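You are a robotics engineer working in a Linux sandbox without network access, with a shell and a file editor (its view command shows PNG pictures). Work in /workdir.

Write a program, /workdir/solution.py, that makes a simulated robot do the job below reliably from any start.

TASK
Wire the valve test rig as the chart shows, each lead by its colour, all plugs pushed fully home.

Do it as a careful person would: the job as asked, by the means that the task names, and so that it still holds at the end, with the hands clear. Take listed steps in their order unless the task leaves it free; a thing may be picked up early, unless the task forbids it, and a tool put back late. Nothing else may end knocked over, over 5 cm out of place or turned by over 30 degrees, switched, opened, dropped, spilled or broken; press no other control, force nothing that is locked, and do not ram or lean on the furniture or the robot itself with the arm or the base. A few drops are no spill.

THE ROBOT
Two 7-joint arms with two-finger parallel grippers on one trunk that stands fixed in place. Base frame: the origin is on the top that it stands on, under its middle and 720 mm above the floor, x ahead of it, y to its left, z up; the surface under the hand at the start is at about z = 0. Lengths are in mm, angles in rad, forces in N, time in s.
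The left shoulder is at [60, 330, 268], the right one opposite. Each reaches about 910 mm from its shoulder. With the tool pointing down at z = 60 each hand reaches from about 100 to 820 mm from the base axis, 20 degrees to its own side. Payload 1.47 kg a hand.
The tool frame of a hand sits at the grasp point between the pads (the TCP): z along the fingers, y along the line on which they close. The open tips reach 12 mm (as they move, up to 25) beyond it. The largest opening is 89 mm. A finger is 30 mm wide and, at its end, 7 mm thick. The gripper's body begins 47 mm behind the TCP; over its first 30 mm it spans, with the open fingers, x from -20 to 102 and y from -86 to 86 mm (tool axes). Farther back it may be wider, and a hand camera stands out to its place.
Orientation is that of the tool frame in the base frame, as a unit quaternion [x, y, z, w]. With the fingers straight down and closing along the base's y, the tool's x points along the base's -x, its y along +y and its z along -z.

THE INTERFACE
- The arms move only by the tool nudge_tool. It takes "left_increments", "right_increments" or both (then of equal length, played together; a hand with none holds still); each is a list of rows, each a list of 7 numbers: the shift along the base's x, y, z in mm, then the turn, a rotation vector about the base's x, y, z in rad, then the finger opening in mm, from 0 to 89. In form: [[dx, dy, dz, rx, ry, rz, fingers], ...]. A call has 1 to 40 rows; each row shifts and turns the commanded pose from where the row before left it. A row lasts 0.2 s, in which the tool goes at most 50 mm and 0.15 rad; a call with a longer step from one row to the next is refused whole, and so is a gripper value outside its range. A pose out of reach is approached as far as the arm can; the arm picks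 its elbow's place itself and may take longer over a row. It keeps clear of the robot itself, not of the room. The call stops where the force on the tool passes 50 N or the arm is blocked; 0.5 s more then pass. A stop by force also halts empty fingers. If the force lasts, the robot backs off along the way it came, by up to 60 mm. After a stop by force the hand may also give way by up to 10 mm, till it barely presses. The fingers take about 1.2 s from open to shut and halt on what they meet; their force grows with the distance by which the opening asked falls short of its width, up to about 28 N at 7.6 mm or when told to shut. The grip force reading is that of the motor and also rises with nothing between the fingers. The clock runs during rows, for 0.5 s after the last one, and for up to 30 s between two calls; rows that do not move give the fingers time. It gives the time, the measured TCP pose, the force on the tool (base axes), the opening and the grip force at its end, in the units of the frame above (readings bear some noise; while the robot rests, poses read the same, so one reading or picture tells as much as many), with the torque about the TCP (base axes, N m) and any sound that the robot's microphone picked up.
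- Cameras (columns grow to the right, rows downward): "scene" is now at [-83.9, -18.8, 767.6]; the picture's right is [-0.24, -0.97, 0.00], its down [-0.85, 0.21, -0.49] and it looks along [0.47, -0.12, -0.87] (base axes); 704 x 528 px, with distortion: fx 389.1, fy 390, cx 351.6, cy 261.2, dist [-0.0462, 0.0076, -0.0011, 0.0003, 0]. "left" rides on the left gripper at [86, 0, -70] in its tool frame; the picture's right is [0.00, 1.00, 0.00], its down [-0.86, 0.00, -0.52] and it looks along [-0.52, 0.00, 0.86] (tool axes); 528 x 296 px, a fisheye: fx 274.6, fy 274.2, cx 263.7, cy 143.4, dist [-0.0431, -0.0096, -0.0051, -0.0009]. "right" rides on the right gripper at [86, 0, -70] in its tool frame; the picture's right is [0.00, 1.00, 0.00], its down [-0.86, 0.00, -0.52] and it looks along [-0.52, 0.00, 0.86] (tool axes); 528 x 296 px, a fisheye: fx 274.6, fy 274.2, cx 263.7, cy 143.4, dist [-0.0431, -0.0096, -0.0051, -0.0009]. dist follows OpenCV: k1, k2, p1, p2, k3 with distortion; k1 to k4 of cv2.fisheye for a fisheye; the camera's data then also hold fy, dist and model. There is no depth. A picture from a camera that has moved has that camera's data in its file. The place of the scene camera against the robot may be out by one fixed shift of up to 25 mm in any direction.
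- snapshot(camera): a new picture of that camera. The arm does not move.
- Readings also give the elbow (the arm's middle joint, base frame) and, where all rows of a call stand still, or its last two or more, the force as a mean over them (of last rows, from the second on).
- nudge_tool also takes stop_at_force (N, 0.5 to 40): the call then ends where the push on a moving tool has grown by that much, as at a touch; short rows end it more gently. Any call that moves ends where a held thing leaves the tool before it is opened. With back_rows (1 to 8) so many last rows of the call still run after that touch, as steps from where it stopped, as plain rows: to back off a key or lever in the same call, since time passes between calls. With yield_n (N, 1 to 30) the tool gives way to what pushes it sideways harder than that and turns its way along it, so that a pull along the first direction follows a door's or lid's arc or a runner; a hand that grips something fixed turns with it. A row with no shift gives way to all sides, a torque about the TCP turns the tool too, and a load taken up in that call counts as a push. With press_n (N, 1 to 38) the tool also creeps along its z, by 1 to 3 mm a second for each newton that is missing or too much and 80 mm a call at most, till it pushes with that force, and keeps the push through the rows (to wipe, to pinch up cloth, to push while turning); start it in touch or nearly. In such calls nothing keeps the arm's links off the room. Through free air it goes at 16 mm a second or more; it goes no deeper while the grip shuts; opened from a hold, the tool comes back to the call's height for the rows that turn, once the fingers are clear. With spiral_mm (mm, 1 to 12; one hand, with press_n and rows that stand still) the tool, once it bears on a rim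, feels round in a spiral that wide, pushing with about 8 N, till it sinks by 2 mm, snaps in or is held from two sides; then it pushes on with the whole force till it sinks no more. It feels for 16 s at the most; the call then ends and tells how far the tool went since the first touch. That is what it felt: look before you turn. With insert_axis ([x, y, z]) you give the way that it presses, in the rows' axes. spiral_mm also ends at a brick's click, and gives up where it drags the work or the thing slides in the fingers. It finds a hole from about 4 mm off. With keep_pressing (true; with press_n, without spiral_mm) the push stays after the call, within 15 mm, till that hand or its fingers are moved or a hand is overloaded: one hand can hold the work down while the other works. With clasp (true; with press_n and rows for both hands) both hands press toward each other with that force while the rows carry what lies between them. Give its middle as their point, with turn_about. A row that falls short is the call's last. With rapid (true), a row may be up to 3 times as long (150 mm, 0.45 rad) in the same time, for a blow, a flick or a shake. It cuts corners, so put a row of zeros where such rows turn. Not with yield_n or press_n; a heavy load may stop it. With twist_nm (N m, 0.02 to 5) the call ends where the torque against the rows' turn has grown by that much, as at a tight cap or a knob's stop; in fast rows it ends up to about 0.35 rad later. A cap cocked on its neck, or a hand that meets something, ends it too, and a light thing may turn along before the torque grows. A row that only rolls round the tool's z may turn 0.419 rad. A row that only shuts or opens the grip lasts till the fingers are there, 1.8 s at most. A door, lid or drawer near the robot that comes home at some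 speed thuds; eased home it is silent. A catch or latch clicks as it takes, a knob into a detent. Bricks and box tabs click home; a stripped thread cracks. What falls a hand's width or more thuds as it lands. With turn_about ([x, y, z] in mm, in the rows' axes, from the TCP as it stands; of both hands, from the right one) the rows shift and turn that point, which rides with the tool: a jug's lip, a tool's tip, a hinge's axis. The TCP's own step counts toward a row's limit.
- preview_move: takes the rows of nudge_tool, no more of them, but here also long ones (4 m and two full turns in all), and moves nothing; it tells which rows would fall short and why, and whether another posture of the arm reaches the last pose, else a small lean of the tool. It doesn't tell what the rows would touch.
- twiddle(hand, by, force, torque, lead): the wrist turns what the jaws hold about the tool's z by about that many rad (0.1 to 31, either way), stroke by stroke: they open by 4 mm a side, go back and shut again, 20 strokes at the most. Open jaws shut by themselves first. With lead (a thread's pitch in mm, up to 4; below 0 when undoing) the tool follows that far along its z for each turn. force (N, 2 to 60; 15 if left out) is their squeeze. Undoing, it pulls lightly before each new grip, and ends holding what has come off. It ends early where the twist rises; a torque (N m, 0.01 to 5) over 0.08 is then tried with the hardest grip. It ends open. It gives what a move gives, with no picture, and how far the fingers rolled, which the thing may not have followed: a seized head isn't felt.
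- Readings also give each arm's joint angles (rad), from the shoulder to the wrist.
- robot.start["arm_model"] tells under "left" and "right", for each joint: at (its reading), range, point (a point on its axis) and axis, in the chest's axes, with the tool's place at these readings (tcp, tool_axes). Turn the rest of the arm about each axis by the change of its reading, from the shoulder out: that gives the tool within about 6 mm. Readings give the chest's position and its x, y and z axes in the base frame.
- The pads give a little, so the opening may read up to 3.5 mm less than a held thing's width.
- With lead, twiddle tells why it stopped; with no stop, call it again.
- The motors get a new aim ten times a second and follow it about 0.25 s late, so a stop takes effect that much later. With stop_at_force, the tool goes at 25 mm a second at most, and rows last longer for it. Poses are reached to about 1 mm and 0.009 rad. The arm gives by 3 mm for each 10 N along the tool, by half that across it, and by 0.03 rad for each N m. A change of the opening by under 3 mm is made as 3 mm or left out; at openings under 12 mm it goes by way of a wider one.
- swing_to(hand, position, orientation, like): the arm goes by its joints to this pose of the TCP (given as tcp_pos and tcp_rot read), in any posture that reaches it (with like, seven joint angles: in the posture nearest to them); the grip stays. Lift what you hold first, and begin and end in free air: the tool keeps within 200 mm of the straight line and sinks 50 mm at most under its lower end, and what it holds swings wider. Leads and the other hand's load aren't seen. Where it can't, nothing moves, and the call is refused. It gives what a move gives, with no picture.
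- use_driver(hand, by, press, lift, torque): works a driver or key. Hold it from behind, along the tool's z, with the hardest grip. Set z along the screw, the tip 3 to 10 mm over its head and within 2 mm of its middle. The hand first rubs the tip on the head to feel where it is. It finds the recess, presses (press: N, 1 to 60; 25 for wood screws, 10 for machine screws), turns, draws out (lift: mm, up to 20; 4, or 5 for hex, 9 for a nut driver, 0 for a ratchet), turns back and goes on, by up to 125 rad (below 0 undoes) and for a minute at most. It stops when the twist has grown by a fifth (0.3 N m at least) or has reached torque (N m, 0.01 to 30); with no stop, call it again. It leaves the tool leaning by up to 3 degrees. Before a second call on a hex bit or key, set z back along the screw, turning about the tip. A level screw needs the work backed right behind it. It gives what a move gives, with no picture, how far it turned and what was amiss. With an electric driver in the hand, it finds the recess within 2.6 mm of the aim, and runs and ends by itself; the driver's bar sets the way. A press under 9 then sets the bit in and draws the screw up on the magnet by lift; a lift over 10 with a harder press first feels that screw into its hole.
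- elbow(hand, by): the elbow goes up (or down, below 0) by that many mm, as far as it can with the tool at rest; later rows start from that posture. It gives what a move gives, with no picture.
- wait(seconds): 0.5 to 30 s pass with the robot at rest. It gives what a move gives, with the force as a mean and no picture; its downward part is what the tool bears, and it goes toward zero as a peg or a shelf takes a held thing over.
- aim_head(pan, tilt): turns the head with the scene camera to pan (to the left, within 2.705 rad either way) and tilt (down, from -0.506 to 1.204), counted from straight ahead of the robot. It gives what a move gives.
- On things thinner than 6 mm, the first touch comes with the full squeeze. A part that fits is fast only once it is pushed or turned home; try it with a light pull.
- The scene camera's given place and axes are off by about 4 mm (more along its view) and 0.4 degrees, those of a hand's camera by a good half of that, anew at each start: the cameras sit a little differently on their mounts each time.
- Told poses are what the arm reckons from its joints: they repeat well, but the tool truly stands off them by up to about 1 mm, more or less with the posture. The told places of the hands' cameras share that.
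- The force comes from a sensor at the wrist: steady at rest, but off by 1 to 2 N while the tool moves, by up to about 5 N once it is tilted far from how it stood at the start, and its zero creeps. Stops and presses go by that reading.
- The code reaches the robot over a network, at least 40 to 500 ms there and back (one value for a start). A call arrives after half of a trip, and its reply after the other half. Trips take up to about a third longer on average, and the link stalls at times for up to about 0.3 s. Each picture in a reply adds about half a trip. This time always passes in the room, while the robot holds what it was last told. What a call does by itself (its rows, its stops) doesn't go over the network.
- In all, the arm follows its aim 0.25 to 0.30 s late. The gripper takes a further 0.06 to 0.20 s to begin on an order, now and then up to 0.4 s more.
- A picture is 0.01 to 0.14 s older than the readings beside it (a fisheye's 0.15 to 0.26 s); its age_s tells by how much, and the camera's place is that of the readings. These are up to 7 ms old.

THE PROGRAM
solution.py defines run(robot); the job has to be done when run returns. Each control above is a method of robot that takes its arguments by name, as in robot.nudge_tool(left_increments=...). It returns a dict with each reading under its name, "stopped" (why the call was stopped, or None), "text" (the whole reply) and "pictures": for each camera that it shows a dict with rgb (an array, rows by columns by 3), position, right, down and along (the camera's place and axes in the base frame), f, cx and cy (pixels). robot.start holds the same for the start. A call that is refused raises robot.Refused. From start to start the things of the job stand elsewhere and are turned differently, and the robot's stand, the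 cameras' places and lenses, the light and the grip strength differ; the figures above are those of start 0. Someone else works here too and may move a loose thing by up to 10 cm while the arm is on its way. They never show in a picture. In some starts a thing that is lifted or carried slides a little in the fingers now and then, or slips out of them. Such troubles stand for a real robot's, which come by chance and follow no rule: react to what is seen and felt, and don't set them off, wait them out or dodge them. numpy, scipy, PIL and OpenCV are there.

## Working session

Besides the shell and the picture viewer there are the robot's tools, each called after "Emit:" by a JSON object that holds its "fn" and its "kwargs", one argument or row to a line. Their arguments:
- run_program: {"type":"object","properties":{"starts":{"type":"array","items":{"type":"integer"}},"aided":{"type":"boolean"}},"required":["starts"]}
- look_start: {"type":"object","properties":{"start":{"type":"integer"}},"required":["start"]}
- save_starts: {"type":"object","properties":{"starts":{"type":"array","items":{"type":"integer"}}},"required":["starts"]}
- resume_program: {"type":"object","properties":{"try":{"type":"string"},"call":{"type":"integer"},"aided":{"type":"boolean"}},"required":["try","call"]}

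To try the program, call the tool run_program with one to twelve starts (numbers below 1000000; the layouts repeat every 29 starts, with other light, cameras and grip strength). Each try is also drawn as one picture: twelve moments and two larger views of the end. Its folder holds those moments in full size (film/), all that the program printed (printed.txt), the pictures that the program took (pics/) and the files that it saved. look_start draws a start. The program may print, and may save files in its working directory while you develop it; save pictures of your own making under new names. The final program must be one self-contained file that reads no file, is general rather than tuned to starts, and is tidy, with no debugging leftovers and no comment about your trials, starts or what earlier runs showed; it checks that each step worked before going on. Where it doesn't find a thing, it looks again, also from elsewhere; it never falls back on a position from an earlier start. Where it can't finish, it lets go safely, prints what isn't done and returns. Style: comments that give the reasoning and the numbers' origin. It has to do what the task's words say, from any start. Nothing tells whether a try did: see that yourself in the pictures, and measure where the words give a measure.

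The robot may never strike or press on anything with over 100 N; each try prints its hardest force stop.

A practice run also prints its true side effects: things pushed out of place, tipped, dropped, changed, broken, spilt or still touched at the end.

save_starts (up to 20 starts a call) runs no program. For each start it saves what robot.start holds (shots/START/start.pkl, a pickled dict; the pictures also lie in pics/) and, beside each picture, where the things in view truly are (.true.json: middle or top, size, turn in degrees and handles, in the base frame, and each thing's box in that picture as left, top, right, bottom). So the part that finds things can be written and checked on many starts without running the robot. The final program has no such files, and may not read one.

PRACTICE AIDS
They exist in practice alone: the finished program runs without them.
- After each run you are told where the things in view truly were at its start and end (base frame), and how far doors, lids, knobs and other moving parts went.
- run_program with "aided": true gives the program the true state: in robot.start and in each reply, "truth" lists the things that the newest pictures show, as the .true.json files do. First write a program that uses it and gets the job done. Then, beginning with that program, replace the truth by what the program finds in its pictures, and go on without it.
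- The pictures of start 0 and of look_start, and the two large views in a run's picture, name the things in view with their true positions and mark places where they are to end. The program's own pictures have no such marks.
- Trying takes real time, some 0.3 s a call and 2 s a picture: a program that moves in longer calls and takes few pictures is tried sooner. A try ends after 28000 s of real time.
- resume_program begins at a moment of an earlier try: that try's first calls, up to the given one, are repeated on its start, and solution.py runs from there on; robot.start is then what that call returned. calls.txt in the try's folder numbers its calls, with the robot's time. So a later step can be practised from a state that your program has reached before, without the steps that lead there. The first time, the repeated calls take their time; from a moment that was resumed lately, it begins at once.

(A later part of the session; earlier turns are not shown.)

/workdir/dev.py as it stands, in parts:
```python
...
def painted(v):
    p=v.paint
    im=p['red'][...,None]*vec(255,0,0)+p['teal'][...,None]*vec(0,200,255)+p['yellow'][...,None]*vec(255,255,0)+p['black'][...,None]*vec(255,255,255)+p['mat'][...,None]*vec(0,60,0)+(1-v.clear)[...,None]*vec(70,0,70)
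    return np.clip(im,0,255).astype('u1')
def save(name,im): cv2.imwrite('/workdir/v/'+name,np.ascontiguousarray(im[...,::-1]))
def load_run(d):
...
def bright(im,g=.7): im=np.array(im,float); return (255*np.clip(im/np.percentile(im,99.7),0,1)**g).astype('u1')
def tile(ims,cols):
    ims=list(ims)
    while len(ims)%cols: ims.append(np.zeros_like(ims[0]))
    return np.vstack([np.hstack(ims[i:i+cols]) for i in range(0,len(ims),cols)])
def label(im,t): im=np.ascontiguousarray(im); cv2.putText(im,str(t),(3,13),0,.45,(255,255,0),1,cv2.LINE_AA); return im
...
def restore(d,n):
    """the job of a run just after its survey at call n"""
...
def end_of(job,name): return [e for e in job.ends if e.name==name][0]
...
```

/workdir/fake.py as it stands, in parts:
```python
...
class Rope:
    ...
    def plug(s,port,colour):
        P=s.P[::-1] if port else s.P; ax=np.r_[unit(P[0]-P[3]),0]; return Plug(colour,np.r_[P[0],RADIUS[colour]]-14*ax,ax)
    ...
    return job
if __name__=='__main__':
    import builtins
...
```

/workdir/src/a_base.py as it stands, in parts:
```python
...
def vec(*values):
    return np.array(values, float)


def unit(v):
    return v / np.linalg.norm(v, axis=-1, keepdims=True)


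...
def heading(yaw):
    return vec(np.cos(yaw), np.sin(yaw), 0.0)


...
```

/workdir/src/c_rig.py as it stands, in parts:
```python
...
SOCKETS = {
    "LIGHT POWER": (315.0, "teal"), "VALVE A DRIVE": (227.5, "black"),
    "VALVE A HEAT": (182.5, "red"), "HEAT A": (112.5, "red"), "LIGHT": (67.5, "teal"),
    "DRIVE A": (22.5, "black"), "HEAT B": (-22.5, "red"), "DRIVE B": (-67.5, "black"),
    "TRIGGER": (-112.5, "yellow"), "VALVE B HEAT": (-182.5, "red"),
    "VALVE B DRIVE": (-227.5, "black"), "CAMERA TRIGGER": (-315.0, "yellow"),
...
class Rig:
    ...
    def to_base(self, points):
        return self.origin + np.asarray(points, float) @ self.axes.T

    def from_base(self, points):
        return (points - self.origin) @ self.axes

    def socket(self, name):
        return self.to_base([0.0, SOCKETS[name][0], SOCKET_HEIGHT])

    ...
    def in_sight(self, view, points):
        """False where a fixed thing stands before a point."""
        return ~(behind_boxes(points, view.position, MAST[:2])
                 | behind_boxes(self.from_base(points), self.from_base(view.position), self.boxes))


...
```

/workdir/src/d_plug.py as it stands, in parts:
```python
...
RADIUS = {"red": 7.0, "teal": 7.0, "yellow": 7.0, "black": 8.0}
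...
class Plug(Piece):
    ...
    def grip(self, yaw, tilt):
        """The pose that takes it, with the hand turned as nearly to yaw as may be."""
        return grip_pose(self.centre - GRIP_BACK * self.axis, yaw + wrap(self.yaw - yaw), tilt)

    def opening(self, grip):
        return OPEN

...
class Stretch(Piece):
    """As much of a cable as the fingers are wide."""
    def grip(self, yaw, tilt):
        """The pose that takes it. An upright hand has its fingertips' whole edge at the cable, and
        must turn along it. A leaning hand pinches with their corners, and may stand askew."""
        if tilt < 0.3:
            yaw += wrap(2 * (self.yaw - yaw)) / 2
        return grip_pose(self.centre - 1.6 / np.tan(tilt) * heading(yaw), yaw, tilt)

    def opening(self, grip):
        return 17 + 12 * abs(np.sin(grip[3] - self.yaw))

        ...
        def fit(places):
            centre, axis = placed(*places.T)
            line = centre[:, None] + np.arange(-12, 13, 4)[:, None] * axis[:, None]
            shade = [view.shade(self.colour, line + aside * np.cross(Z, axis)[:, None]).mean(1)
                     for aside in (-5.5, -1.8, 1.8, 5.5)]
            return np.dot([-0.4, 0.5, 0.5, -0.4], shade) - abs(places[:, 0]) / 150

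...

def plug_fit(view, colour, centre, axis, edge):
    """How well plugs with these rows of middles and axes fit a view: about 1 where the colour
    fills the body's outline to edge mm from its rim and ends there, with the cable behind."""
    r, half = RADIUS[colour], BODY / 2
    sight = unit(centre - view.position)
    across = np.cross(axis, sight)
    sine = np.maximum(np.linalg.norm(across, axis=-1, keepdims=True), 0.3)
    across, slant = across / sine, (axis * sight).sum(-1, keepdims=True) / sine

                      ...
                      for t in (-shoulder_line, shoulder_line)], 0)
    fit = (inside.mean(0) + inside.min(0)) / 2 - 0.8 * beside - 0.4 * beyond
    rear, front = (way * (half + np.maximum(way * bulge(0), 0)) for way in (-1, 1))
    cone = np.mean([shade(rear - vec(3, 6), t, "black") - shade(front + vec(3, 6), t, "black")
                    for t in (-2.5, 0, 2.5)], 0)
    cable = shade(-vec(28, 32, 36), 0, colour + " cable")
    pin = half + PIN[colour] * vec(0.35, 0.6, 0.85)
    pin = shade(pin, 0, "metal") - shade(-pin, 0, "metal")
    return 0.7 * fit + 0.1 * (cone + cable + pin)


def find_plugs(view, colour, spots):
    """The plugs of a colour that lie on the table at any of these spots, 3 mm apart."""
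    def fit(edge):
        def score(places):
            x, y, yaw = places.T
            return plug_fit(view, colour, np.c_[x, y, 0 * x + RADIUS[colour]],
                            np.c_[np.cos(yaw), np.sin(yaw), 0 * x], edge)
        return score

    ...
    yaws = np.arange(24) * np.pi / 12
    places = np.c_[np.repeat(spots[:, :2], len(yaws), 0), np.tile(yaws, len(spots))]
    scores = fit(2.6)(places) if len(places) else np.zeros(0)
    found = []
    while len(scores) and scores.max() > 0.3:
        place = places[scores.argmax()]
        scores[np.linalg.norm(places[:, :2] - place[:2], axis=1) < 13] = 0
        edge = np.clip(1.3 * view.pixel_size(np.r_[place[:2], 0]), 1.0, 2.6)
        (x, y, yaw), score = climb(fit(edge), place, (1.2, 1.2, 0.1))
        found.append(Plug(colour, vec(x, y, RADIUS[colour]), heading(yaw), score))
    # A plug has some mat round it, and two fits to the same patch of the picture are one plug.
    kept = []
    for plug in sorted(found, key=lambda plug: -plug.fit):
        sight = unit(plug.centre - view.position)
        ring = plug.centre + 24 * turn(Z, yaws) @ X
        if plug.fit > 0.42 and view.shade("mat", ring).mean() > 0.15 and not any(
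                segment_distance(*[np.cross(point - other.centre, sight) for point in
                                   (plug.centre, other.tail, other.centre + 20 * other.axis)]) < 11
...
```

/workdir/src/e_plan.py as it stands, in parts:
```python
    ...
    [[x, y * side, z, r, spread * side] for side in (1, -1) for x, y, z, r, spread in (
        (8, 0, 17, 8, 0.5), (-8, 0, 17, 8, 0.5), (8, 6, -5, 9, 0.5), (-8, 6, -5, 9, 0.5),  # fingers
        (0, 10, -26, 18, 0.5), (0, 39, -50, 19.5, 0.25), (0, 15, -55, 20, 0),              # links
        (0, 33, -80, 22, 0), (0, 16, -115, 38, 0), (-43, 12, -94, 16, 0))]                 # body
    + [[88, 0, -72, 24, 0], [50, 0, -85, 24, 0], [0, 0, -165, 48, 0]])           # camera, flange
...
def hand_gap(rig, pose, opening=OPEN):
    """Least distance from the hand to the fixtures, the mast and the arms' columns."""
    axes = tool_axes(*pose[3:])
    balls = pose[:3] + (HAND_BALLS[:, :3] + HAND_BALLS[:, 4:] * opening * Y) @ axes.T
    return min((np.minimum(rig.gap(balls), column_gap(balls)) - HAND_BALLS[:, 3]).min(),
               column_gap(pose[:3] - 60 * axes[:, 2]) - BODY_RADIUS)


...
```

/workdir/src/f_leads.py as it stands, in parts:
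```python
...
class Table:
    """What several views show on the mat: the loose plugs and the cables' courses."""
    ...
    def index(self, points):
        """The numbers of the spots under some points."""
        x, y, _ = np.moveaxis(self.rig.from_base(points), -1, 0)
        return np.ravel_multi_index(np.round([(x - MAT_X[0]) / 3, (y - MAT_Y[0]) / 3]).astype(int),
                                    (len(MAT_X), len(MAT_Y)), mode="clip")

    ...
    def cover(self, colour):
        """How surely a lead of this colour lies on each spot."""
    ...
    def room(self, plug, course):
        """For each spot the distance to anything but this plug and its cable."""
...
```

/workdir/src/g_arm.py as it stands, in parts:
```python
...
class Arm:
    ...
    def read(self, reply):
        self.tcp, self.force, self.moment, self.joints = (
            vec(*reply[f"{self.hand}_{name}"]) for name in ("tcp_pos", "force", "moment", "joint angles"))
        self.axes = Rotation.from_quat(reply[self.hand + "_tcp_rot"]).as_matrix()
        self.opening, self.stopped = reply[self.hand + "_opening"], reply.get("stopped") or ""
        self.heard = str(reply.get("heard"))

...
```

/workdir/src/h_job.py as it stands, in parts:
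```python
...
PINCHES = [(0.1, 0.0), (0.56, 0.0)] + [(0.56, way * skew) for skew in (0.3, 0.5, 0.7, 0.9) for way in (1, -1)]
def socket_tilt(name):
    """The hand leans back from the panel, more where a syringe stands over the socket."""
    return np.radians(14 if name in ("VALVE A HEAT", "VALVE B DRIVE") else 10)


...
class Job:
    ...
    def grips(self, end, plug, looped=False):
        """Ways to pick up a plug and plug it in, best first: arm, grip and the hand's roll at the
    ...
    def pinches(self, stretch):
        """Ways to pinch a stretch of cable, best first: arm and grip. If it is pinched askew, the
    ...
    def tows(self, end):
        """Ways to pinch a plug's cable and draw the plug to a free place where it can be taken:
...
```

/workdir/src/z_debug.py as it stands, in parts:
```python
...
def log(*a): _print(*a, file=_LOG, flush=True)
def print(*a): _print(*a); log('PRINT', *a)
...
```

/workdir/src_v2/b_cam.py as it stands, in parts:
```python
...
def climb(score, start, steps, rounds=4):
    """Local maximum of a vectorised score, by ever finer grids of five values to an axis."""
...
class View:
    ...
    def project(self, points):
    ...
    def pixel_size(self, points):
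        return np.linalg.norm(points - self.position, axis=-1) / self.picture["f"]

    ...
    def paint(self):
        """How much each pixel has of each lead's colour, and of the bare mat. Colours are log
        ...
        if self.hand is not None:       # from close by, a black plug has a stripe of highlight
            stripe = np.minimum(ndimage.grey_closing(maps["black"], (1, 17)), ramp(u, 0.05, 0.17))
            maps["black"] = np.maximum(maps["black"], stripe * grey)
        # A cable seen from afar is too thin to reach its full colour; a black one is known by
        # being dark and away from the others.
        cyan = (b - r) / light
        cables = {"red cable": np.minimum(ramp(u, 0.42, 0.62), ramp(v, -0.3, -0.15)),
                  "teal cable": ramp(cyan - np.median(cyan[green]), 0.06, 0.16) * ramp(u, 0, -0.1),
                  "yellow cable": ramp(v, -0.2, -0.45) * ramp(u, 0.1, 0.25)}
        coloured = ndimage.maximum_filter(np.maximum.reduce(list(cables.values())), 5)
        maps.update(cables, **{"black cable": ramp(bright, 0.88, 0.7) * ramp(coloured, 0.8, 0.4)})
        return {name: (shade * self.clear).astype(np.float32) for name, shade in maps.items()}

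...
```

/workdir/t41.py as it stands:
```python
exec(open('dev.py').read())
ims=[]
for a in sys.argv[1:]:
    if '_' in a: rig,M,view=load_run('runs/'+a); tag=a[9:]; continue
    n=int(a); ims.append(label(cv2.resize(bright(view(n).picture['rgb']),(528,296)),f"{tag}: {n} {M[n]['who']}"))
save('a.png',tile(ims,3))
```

```bash
cd /workdir; python3 t41.py 025_start11 363 365 373 630 632 640 670 763 702 025_start4 687 025_start16 228 231; grep -i "black" runs/025_start11/printed.txt | head -3; python3 - <<'E'
exec(open('/workdir/dev.py').read())
rig,M,view=load_run('/workdir/runs/025_start11')
for n in (363,630,753):
    print(n,[(t['name'],rig.from_base(vec(*t['centre'])).round().tolist(),t.get('turn')) for t in M[n]['truth'] if 'plug' in t['name'] and 'black' in t['name']])
print(M[363]['truth'][-1])
E
```

```text
363 [('black plug', [-4.0, -67.0, 40.0], None), ('black plug', [-239.0, -330.0, 8.0], None), ('black plug', [-82.0, 133.0, 8.0], None), ('black plug', [-79.0, 510.0, 8.0], None)]
630 [('black plug', [-4.0, -67.0, 40.0], None), ('black plug', [-238.0, -329.0, 8.0], None), ('black plug', [-73.0, 85.0, 8.0], None), ('black plug', [-5.0, 229.0, 40.0], None)]
753 [('black plug', [-4.0, -67.0, 40.0], None), ('black plug', [-238.0, -329.0, 8.0], None), ('black plug', [-73.0, 85.0, 8.0], None), ('black plug', [-5.0, 229.0, 40.0], None)]
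{'name': 'yellow lead', 'centre': [333.0, -217.0, 14.0], 'corners': [[341.0, -316.0, 2.0], [382.0, -348.0, 7.0], [387.0, -100.0, 40.0], [339.0, -117.0, 29.0]], 'top_z': 40.0}
```

View /workdir/v/a.png

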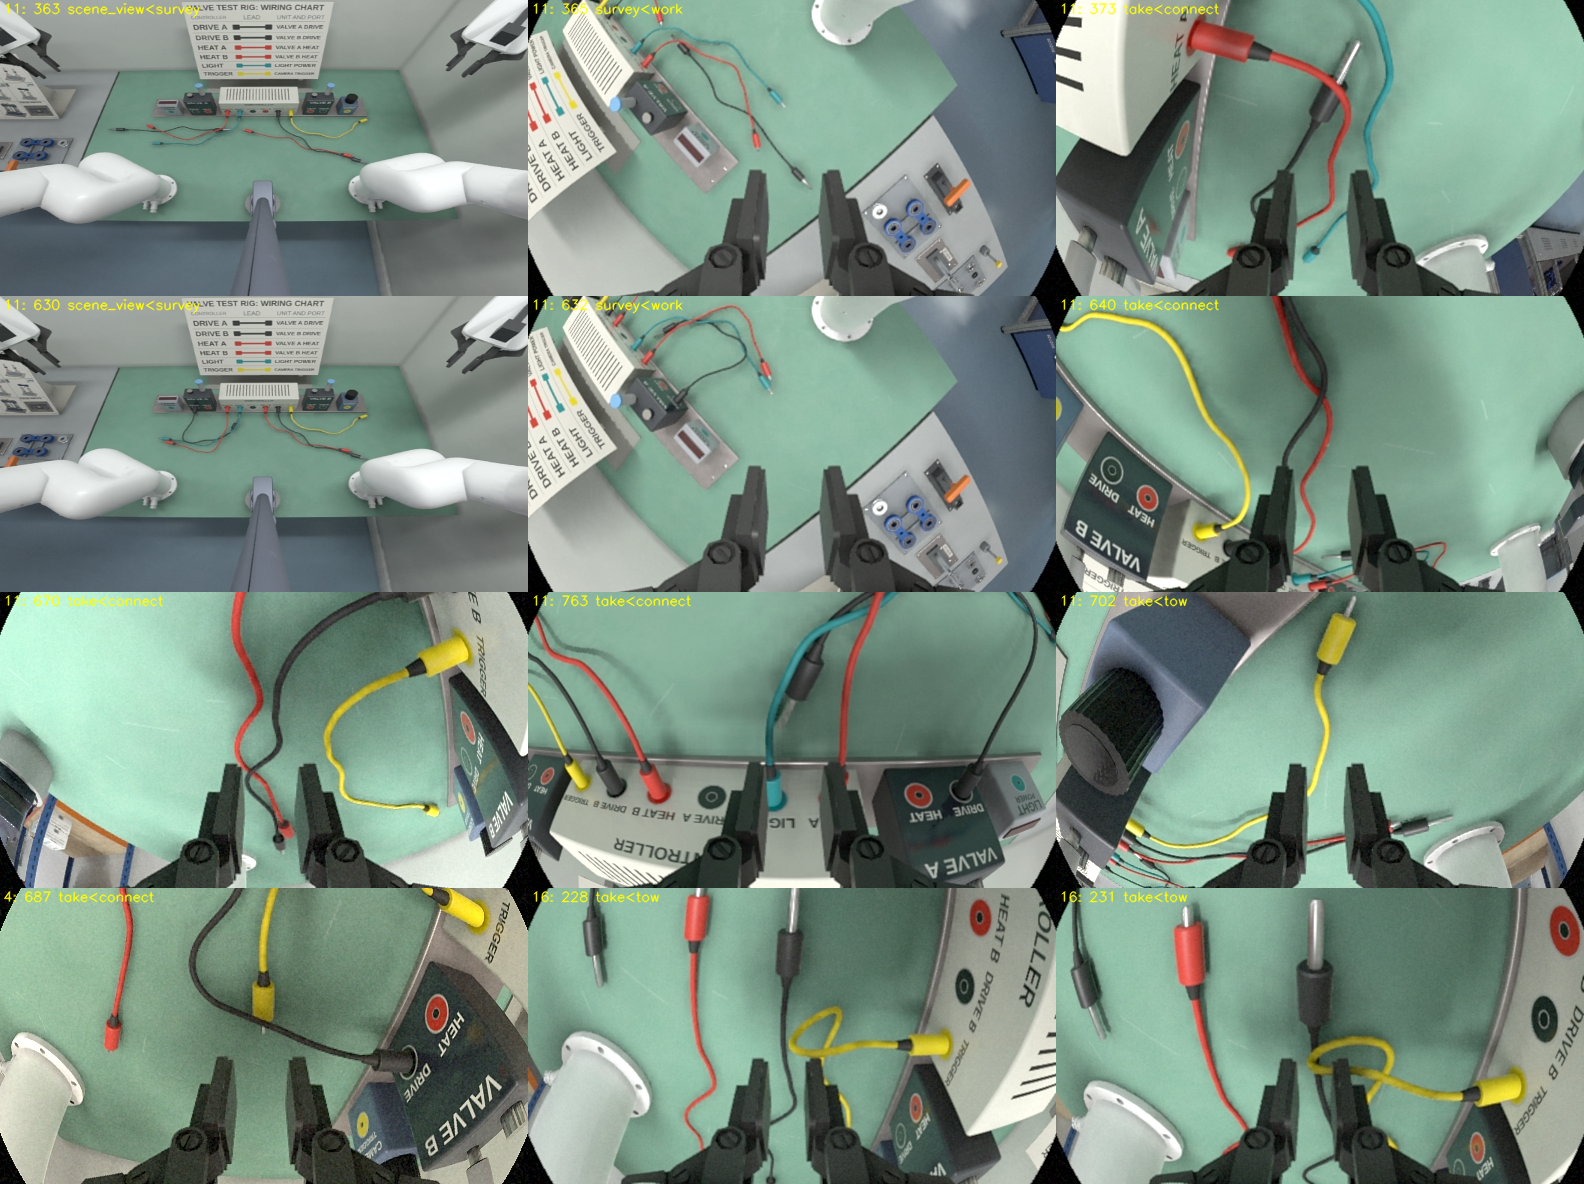

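```bash
cd /workdir; cat > t49.py <<'E'
exec(open('dev.py').read())
def show(run,ns,col):
    rig,M,view=load_run('runs/'+run); T=Table(rig,[])
    for n in ns:
        v=view(n); print(run,n,M[n]['cam'],[(*rig.from_base(p.centre)[:2].round().tolist(),round(np.degrees(p.yaw)),round(p.fit,2),round(v.pixel_size(p.centre),1)) for p in find_plugs(v,col,T.spots) if rig.in_sight(v,p.centre[None])[0]])
    return rig,M,view
rig,M,view=show('025_start11',(363,365,367,373,388,630,632,634,640,670,763),'black'); ims=[bright(view(n).picture['rgb']) for n in (634,367)]+[painted(view(n)) for n in (634,367,373,763)]
rig,M,view=show('025_start4',(687,702),'yellow'); ims+=[painted(view(687))]
print([(t['name'],rig.from_base(vec(*t['centre'])).round().tolist()) for t in M[687]['truth'] if 'yellow plug' in t['name']])
save('a.png',tile(ims,3))
E
python3 t49.py | sed 's/np.float[0-9]*//g'
```

```text
025_start11 363 scene [(-81.0, 500.0, 88, (0.61), (3.1)), (-9.0, -70.0, 175, (0.58), (2.8)), (-234.0, -323.0, -111, (0.57), (2.6)), (-181.0, -172.0, 62, (0.43), (2.6))]
025_start11 365 left [(-76.0, 497.0, 89, (0.85), (2.0)), (-82.0, 155.0, 112, (0.61), (2.1))]
025_start11 367 right [(-3.0, -49.0, 1, (0.71), (2.4)), (-235.0, -319.0, -113, (0.68), (2.0))]
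025_start11 373 left [(-82.0, 144.0, -92, (0.69), (0.6))]
025_start11 388 left [(-82.0, 144.0, -92, (0.67), (0.6))]
025_start11 630 scene [(-7.0, -69.0, 171, (0.6), (2.8)), (-232.0, -320.0, -116, (0.56), (2.6)), (-180.0, -169.0, 60, (0.44), (2.6)), (-11.0, 236.0, -150, (0.44), (2.9))]
025_start11 632 left [(-63.0, 83.0, -2, (0.43), (2.2)), (-13.0, 218.0, -156, (0.42), (2.1))]
025_start11 634 right [(-234.0, -318.0, -112, (0.71), (2.0)), (-2.0, -48.0, 1, (0.6), (2.4))]
025_start11 640 left [(-78.0, 74.0, 67, (0.42), (1.4))]
025_start11 670 right [(-235.0, -319.0, -113, (0.68), (1.4))]
025_start11 763 left [(-78.0, 89.0, -21, (0.43), (0.6))]
025_start4 687 right [(-108.0, -213.0, 100, (0.56), (0.7))]
025_start4 702 right [(-108.0, -213.0, 98, (0.57), (0.7))]
[]
```

View /workdir/v/a.png

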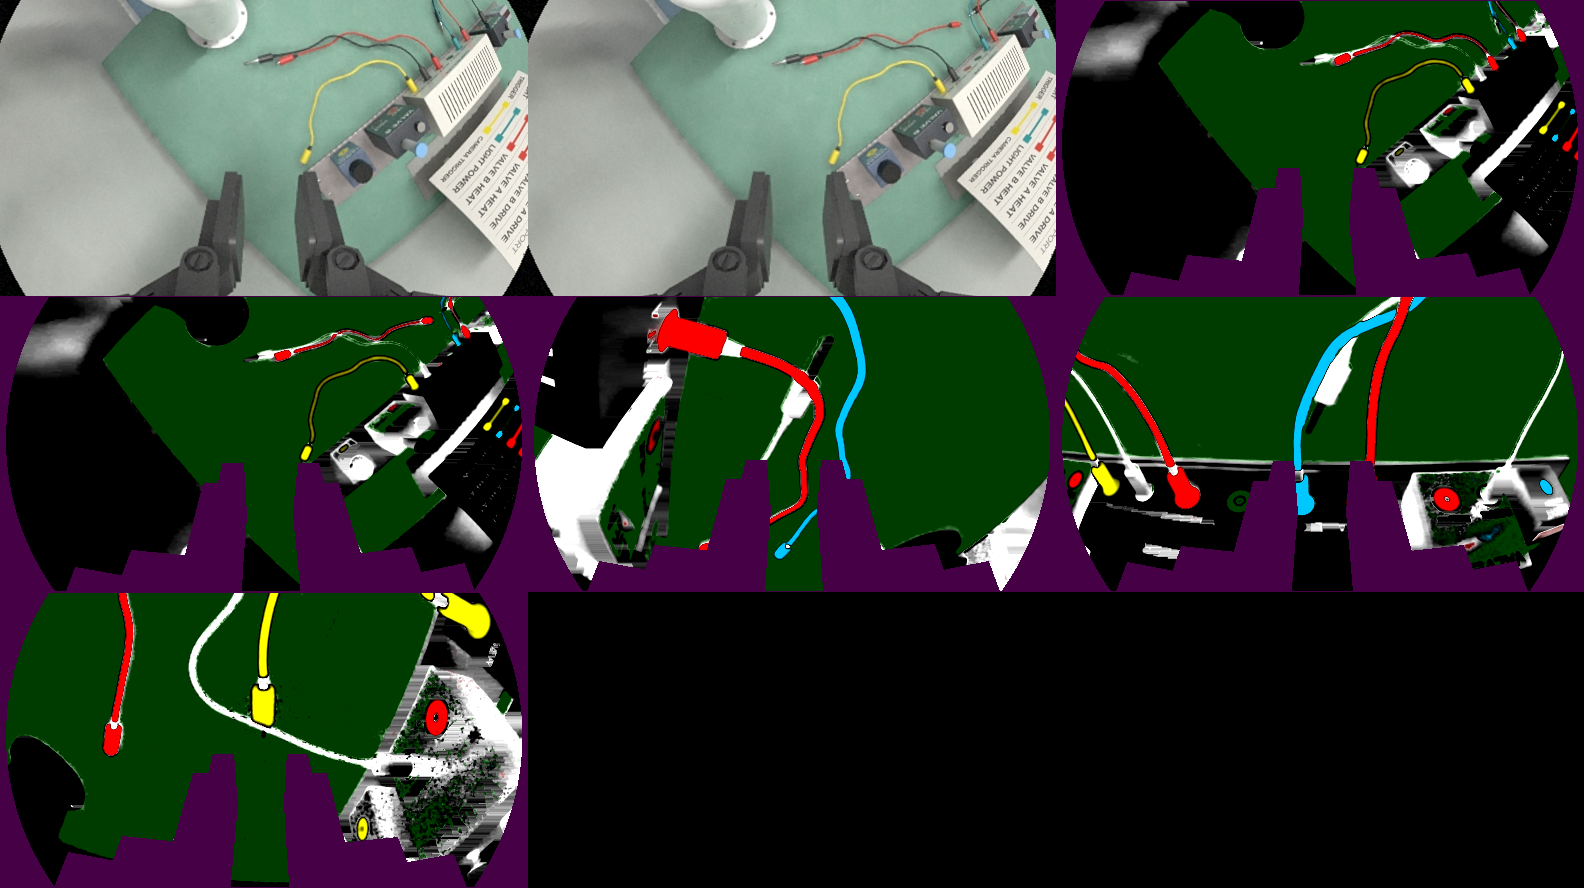

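```bash
cd /workdir; cat > t50.py <<'E'
exec(open('dev.py').read())
src=open('src/d_plug.py').read(); src=src[src.index('def plug_fit'):src.index('def find_plugs')].replace('def plug_fit','def parts').replace('return 0.7 * fit + 0.1 * (cone + cable + pin)','return np.r_[inside[:,0],beside,beyond,fit,cone,cable,pin]'); exec(src)
rig,M,view=load_run('runs/025_start4'); v=view(687)
for yaw in (100,-82):
    f=lambda P:plug_fit(v,'yellow',np.c_[P[:,:2],7+0*P[:,0]],np.c_[np.cos(P[:,2]),np.sin(P[:,2]),0*P[:,0]],1.0)
    b,s=climb(f,np.r_[rig.to_base([-108,-213,0])[:2],np.radians(yaw)],(1.2,1.2,.1)); print(rig.from_base(np.r_[b[:2],0]),np.degrees(b[2]),s,parts(v,'yellow',np.r_[b[:2],7][None],heading(b[2])[None],1.0),parts(v,'yellow',np.r_[b[:2],7][None],heading(b[2])[None],2.6))
im=np.hstack([bright(v.picture['rgb'])[50:170,200:330],painted(v)[50:170,200:330]]+[np.repeat(255*v.paint[k][50:170,200:330,None],3,2).astype('u1') for k in ('metal','yellow cable')]); save('a.png',cv2.resize(im,None,fx=3,fy=3,interpolation=0))
E
python3 t50.py
```

```text
[-107.4  -213.45    0.  ] 99.28380275608646 0.5559638 [ 0.89  0.95  0.89  0.05  0.11  0.81  0.16  0.   -0.28] [ 1.    1.    1.    0.    0.    1.    0.16  0.   -0.28]
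[-107.1  -216.45    0.  ] -83.43239448782705 0.8012021 [0.8  0.8  0.89 0.02 0.   0.8  0.73 1.   0.67] [0.8  0.83 1.   0.   0.   0.84 0.73 1.   0.67]
```

View /workdir/v/a.png

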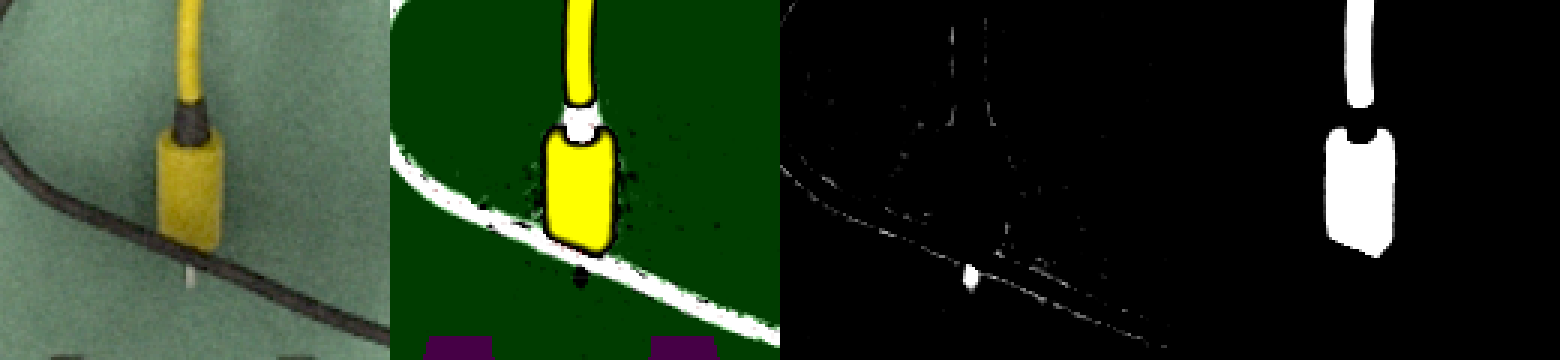

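```bash
cd /workdir; python3 - <<'E'
s=open('src/d_plug.py').read()
s=s.replace('''        (x, y, yaw), score = climb(fit(edge), place, (1.2, 1.2, 0.1))
''','''        (x, y, yaw), score = max((climb(fit(edge), place + flip * Z, (1.2, 1.2, 0.1))
                                  for flip in (0, np.pi)), key=lambda result: result[1])
''')
open('src/d_plug.py','w').write(s)
s=open('src/e_plan.py').read()
s=s.replace('''        (8, 0, 17, 8, 0.5), (-8, 0, 17, 8, 0.5), (8, 6, -5, 9, 0.5), (-8, 6, -5, 9, 0.5),  # fingers
''','''        (8, 0, 17, 8, 0.5), (-8, 0, 17, 8, 0.5), (8, 6, -5, 9, 0.5), (-8, 6, -5, 9, 0.5),  # fingers
        (15, 7, 24.9, 0, 0.5), (-15, 7, 24.9, 0, 0.5),                                     # their corners
''')
open('src/e_plan.py','w').write(s)
E
python3 t49.py | sed 's/np.float[0-9]*//g' | tail -11; for s in 16 18; do grep -E "^(SURVEY|DO|PRINT)" runs/025_start$s/log.txt | tail -12 | sed -E 's/socket \[[^]]*\] aim \[[^]]*\]//; s/\[ +/[/g; s/  +/ /g' | cut -c1-150; done; python3 - <<'E'
exec(open('/workdir/dev.py').read())
ims=[]
for s in (16,18):
    d=f'/workdir/runs/025_start{s}'; rig,M,view=load_run(d); n=[int(l.split()[1]) for l in open(d+'/log.txt') if l.startswith('SURVEY')][-1]
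    ims+=[bright(view(n+1).picture['rgb'])[100:396,88:616],bright(view(n+3).picture['rgb']),bright(view(n+5).picture['rgb'])]
    print([(t['name'],rig.from_base(vec(*t['centre'])).round().tolist()) for t in M[n+1]['truth'] if 'plug' in t['name'] and t['centre'][2]<30])
save('a.png',tile(ims,3))
E
```

```text
025_start11 373 left [(-82.0, 144.0, -92, (0.69), (0.6))]
025_start11 388 left [(-82.0, 144.0, -92, (0.67), (0.6))]
025_start11 630 scene [(-7.0, -69.0, 171, (0.6), (2.8)), (-232.0, -320.0, -116, (0.56), (2.6)), (-180.0, -169.0, 60, (0.44), (2.6)), (-11.0, 236.0, -150, (0.44), (2.9))]
025_start11 632 left [(-63.0, 83.0, -2, (0.43), (2.2)), (-13.0, 218.0, -156, (0.42), (2.1))]
025_start11 634 right [(-234.0, -318.0, -112, (0.71), (2.0)), (-2.0, -48.0, 1, (0.6), (2.4))]
025_start11 640 left [(-78.0, 74.0, -112, (0.44), (1.4))]
025_start11 670 right [(-235.0, -319.0, -113, (0.68), (1.4))]
025_start11 763 left [(-78.0, 89.0, -21, (0.43), (0.6))]
025_start4 687 right [(-107.0, -217.0, -83, (0.8), (0.7))]
025_start4 702 right [(-107.0, -216.0, -84, (0.79), (0.7))]
[]
PRINT DRIVE A: the right arm cannot go that way
SURVEY 961 VADRIVE:(-207,312,87|0.75) CAMERATRIGGER:(-38,-303,-79|0.79) VAHEAT:(-199,264,80|0.94) DRIVEA:(-229,-43,-101|0.75)
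DO 966 tow left VALVE A HEAT [-129.3 99. 26.3 341.9 5.7 0. ] [-105.5 58.8 26.3 343.5 5.7 0. ]
SURVEY 990 VADRIVE:(-207,311,89|0.83) CAMERATRIGGER:(-38,-303,-80|0.79) VAHEAT:(-201,240,76|0.90) DRIVEA:(-229,-46,-99|0.72)
DO 995 connect left VALVE A DRIVE [-207. 302.2 27.1 89.3 10. 0. ]
SURVEY 1047 CAMERATRIGGER:(-38,-303,-80|0.79) VAHEAT:(-182,255,115|0.95) DRIVEA:(-228,-2,-96|0.72)
DO 1052 connect left VALVE A HEAT [-177. 245.2 27.8 115. 14. 0. ]
SURVEY 1096 CAMERATRIGGER:(-38,-304,-79|0.80) DRIVEA:(-232,1,-109|0.76)
DO 1101 connect right DRIVE A [-229.1 9.5 27.1 -108.6 10. 0. ]
SURVEY 1154 CAMERATRIGGER:(-38,-303,-79|0.75)
SURVEY 1193 CAMERATRIGGER:(-38,-305,-79|0.88)
PRINT Not plugged in: CAMERA TRIGGER
SURVEY 498 VAHEAT:(-27,374,61|0.95) VBDRIVE:(-112,-353,-71|0.90) LIGHTPOWER:(-60,349,69|0.73) CAMERATRIGGER:(-54,-382,-56|0.77)
DO 503 connect right VALVE B DRIVE [-115.4 -343. 27.8 -71.4 14. 0. ]
SURVEY 553 VAHEAT:(-27,374,61|0.94) LIGHTPOWER:(-60,349,70|0.74) CAMERATRIGGER:(-53,-383,-56|0.79)
DO 558 connect left LIGHT POWER [-62.9 340.8 27.1 70. 10. 0. ]
PRINT LIGHT POWER: no room for the fingers
SURVEY 568 VAHEAT:(-28,375,60|0.92) LIGHTPOWER:(-60,349,69|0.74) CAMERATRIGGER:(-54,-383,-56|0.78)
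DO 573 connect right CAMERA TRIGGER [-58.6 -375.1 27.1 -56.4 10. 0. ]
SURVEY 616 VAHEAT:(-27,375,61|0.92) LIGHTPOWER:(-60,349,69|0.74)
DO 621 connect left LIGHT POWER [-63. 340.3 27.1 68.6 10. 0. ]
SURVEY 666 VAHEAT:(-60,358,116|0.95)
SURVEY 709 VAHEAT:(-60,360,116|0.98)
PRINT Not plugged in: VALVE A HEAT
[]
[('red plug', [-59.0, 362.0, 10.0])]
```

View /workdir/v/a.png

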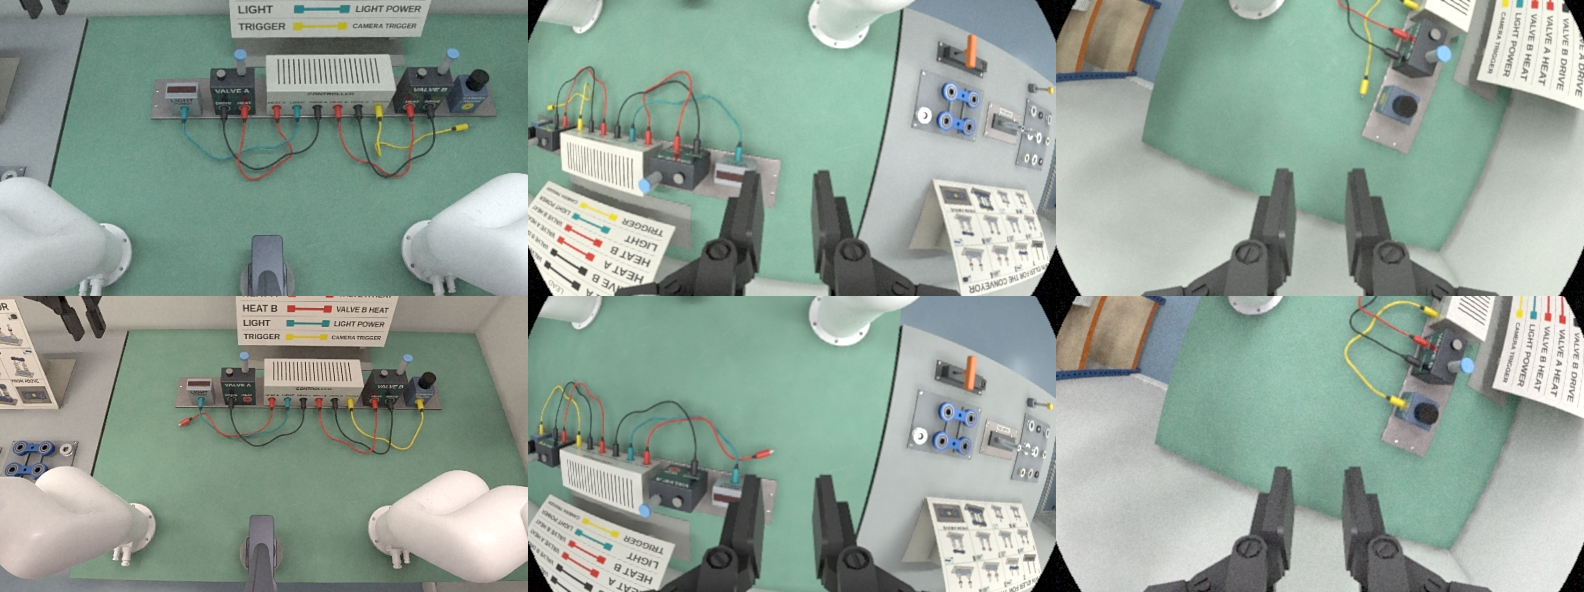

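```bash
cd /workdir; cat > t51.py <<'E'
exec(open('dev.py').read())
def diag(run,n,name):
    job=restore('runs/'+run,n); end=end_of(job,name); plug,mate,table=end.plug,end.mate,job.table; rig=job.rig
    print('==',run,n,name,rig.from_base(plug.centre),np.degrees(plug.yaw),'grip gap %.0f'%hand_gap(rig,plug.grip(0,socket_tilt(name))),'grips',any(job.grips(end,plug)),'tows',any(job.tows(end)))
    course=table.course(plug,mate.plug.tail if mate.plug else rig.socket(mate.name)); arc=np.r_[0,np.linalg.norm(np.diff(course,axis=0),axis=1).cumsum()]; room=table.room(plug,course)
    for back in (20,38,58,80,105,135,170,210):
        f,c,r=course[np.searchsorted(arc,back+vec(-14,0,14)).clip(0,len(arc)-1)]; st=Stretch(end.colour,c,unit(f-r))
        g=max(hand_gap(rig,g,st.opening(g)) for way in (0,np.pi) for t,s in PINCHES for g in [st.grip(st.yaw+way+s,t)])
        print('  ',back,rig.from_base(c)[:2].round(),'yaw %.0f room %.0f cover %.1f best gap %.0f pinches %d'%(np.degrees(st.yaw),room[table.index(np.array([f,c,r]))].min(),table.cover(end.colour)[table.index(c)],g,len(job.pinches(st))),'arc %.0f'%arc[-1])
if __name__=='__main__':
    a=sys.argv[1:]
    for k in range(0,len(a),3): diag(a[k],int(a[k+1]),a[k+2])
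E
grep -E "^DO" runs/025_start16/log.txt | head -8 | cut -c1-40;  grep -E "^DO" runs/025_start18/log.txt | cut -c1-40 | tr '\n' ';'; python3 t51.py 025_start16 1154 "CAMERA TRIGGER" 025_start16 200 "CAMERA TRIGGER" 025_start18 666 "VALVE A HEAT" 025_start18 498 "VALVE A HEAT"
```

```text
DO 40 tow left HEAT A socket [373.9 -25.
DO 74 connect right HEAT A socket [373.9
DO 119 tow left TRIGGER socket [ 374.6 -
DO 153 connect left TRIGGER socket [ 374
DO 205 connect left DRIVE B socket [ 374
DO 220 tow left DRIVE B socket [ 374.5 -
DO 242 tow right DRIVE B socket [ 374.5 
DO 275 connect right LIGHT socket [374. 
DO 40 tow left HEAT A socket [423.8 -25.;DO 69 connect right HEAT A socket [423.8;DO 121 connect left TRIGGER socket [ 423;DO 173 connect left DRIVE B socket [ 423;DO 229 connect right LIGHT socket [423.7;DO 280 connect right DRIVE A socket [ 42;DO 335 connect left HEAT B socket [ 423.;DO 385 connect right VALVE B HEAT socket;DO 445 connect left VALVE A DRIVE socket;DO 503 connect right VALVE B DRIVE socke;DO 558 connect left LIGHT POWER socket [;DO 573 connect right CAMERA TRIGGER sock;DO 621 connect left LIGHT POWER socket [;== 025_start16 1154 CAMERA TRIGGER [ -37.8 -303.     7. ] -78.58098621956768 grip gap -16 grips False tows False
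   20 [ -47. -255.] yaw -80 room 9 cover 0.8 best gap 9 pinches 1 arc 196
   38 [ -49. -237.] yaw -79 room 9 cover 0.9 best gap 4 pinches 0 arc 196
   58 [ -55. -219.] yaw -62 room 7 cover 1.0 best gap 7 pinches 0 arc 196
   80 [ -67. -201.] yaw -56 room 8 cover 1.0 best gap 12 pinches 1 arc 196
   105 [ -79. -180.] yaw -72 room 7 cover 0.7 best gap 20 pinches 3 arc 196
   135 [ -80. -150.] yaw -102 room 9 cover 0.9 best gap 25 pinches 4 arc 196
   170 [ -63. -119.] yaw -152 room 13 cover 0.0 best gap 10 pinches 2 arc 196
   210 [ -40. -113.] yaw nan room 12 cover 0.0 best gap nan pinches 0 arc 196
== 025_start16 200 CAMERA TRIGGER [ -36.45 -303.45    7.  ] -81.44577519522178 grip gap -19 grips False tows True
   20 [ -41. -255.] yaw -77 room 36 cover 1.0 best gap 12 pinches 3 arc 192
   38 [ -47. -237.] yaw -69 room 39 cover 1.0 best gap 15 pinches 2 arc 192
   58 [ -55. -219.] yaw -67 room 39 cover 0.9 best gap 20 pinches 3 arc 192
   80 [ -63. -201.] yaw -59 room 31 cover 0.9 best gap 29 pinches 3 arc 192
   105 [ -76. -177.] yaw -72 room 17 cover 0.7 best gap 36 pinches 3 arc 192
   135 [ -78. -147.] yaw -97 room 16 cover 1.0 best gap 31 pinches 4 arc 192
   170 [ -60. -122.] yaw -153 room 13 cover 0.8 best gap 9 pinches 2 arc 192
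   210 [ -40. -113.] yaw nan room 12 cover 0.0 best gap nan pinches 0 arc 192
== 025_start18 666 VALVE A HEAT [-60.45 358.5    7.  ] 116.41901378043235 grip gap -13 grips False tows False
   20 [-40. 315.] yaw 115 room 7 cover 0.9 best gap 1 pinches 0 arc 291
   38 [-35. 300.] yaw 73 room 7 cover 0.5 best gap -0 pinches 0 arc 291
   58 [-51. 287.] yaw 36 room 7 cover 0.7 best gap 10 pinches 2 arc 291
   80 [-69. 273.] yaw 41 room 7 cover 0.9 best gap 23 pinches 2 arc 291
   105 [-87. 255.] yaw 45 room 7 cover 0.9 best gap 32 pinches 3 arc 291
   135 [-106.  231.] yaw 63 room 13 cover 0.3 best gap 45 pinches 4 arc 291
   170 [-109.  198.] yaw 102 room 8 cover 1.0 best gap 49 pinches 4 arc 291
   210 [-98. 162.] yaw 104 room 8 cover 1.0 best gap 51 pinches 4 arc 291
== 025_start18 498 VALVE A HEAT [-27.45 374.1    7.  ] 60.71619724391352 grip gap -20 grips False tows False
   20 [-54. 333.] yaw 46 room 7 cover 1.0 best gap 22 pinches 2 arc 289
   38 [-66. 321.] yaw 45 room 7 cover 1.0 best gap 32 pinches 3 arc 289
   58 [-81. 306.] yaw 46 room 7 cover 0.9 best gap 45 pinches 3 arc 289
   80 [-94. 291.] yaw 50 room 7 cover 0.6 best gap 53 pinches 3 arc 289
   105 [-109.  270.] yaw 65 room 9 cover 0.7 best gap 52 pinches 4 arc 289
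   135 [-114.  243.] yaw 89 room 9 cover 0.9 best gap 52 pinches 4 arc 289
   170 [-108.  207.] yaw 109 room 7 cover 0.8 best gap 46 pinches 4 arc 289
   210 [-94. 171.] yaw 117 room 9 cover 0.9 best gap 48 pinches 4 arc 289/workdir/src/a_base.py:21: RuntimeWarning: invalid value encountered in divide
  return v / np.linalg.norm(v, axis=-1, keepdims=True)
```

```bash
cd /workdir; grep -E "INSPECT" runs/025_start13/log.txt | tr '\n' ';'; echo; grep -E "INSPECT" runs/025_start16/log.txt | tr '\n' ';'; cat > t52.py <<'E'
exec(open('dev.py').read())
ims=[]
for run in sys.argv[1:]:
    rig,M,view=load_run('runs/'+run)
    for n,m in M.items():
        if m['who']=='look_from<inspect':
            v=view(n); im=cv2.resize(bright(v.picture['rgb']),None,fx=1.5,fy=1.5)
            for name,(y,c) in SOCKETS.items():
                for x in (0,-28):
                    P=v.project(rig.to_base([[x,y+RADIUS[c]*np.cos(a),40+RADIUS[c]*np.sin(a)] for a in np.linspace(0,6.3,9)]))
                    for p in P: cv2.circle(im,tuple(((p+.5)*1.5-.5).round().astype(int).tolist()),0,(255,0,255),-1)
            ims.append(label(im,n))
save('a.png',tile(ims,2))
E
python3 t52.py 025_start13
```

```text
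INSPECT 900 VALVE A DRIVE 0.34 12.0;INSPECT 900 VALVE A HEAT 0.38 0.0;INSPECT 900 LIGHT POWER 0.50 -4.0;INSPECT 908 DRIVE A 0.44 -4.0;INSPECT 908 HEAT A 0.51 2.5;INSPECT 908 LIGHT 0.38 -4.0;INSPECT 916 DRIVE B 0.41 -3.0;INSPECT 916 HEAT B 0.54 3.0;INSPECT 916 TRIGGER 0.57 -3.0;INSPECT 930 VALVE B DRIVE 0.28 -0.5;INSPECT 930 VALVE B HEAT 0.38 3.5;INSPECT 930 CAMERA TRIGGER 0.64 0.5;
INSPECT 1206 VALVE A DRIVE 0.29 10.0;INSPECT 1206 VALVE A HEAT 0.40 4.0;INSPECT 1206 LIGHT POWER 0.67 -4.0;INSPECT 1216 DRIVE A 0.58 -4.0;INSPECT 1216 HEAT A 0.39 0.5;INSPECT 1216 LIGHT 0.44 -4.0;INSPECT 1224 DRIVE B 0.55 -4.0;INSPECT 1224 HEAT B 0.54 4.5;INSPECT 1224 TRIGGER 0.56 3.0;INSPECT 1238 VALVE B DRIVE 0.29 -2.0;INSPECT 1238 VALVE B HEAT 0.43 4.5;
```

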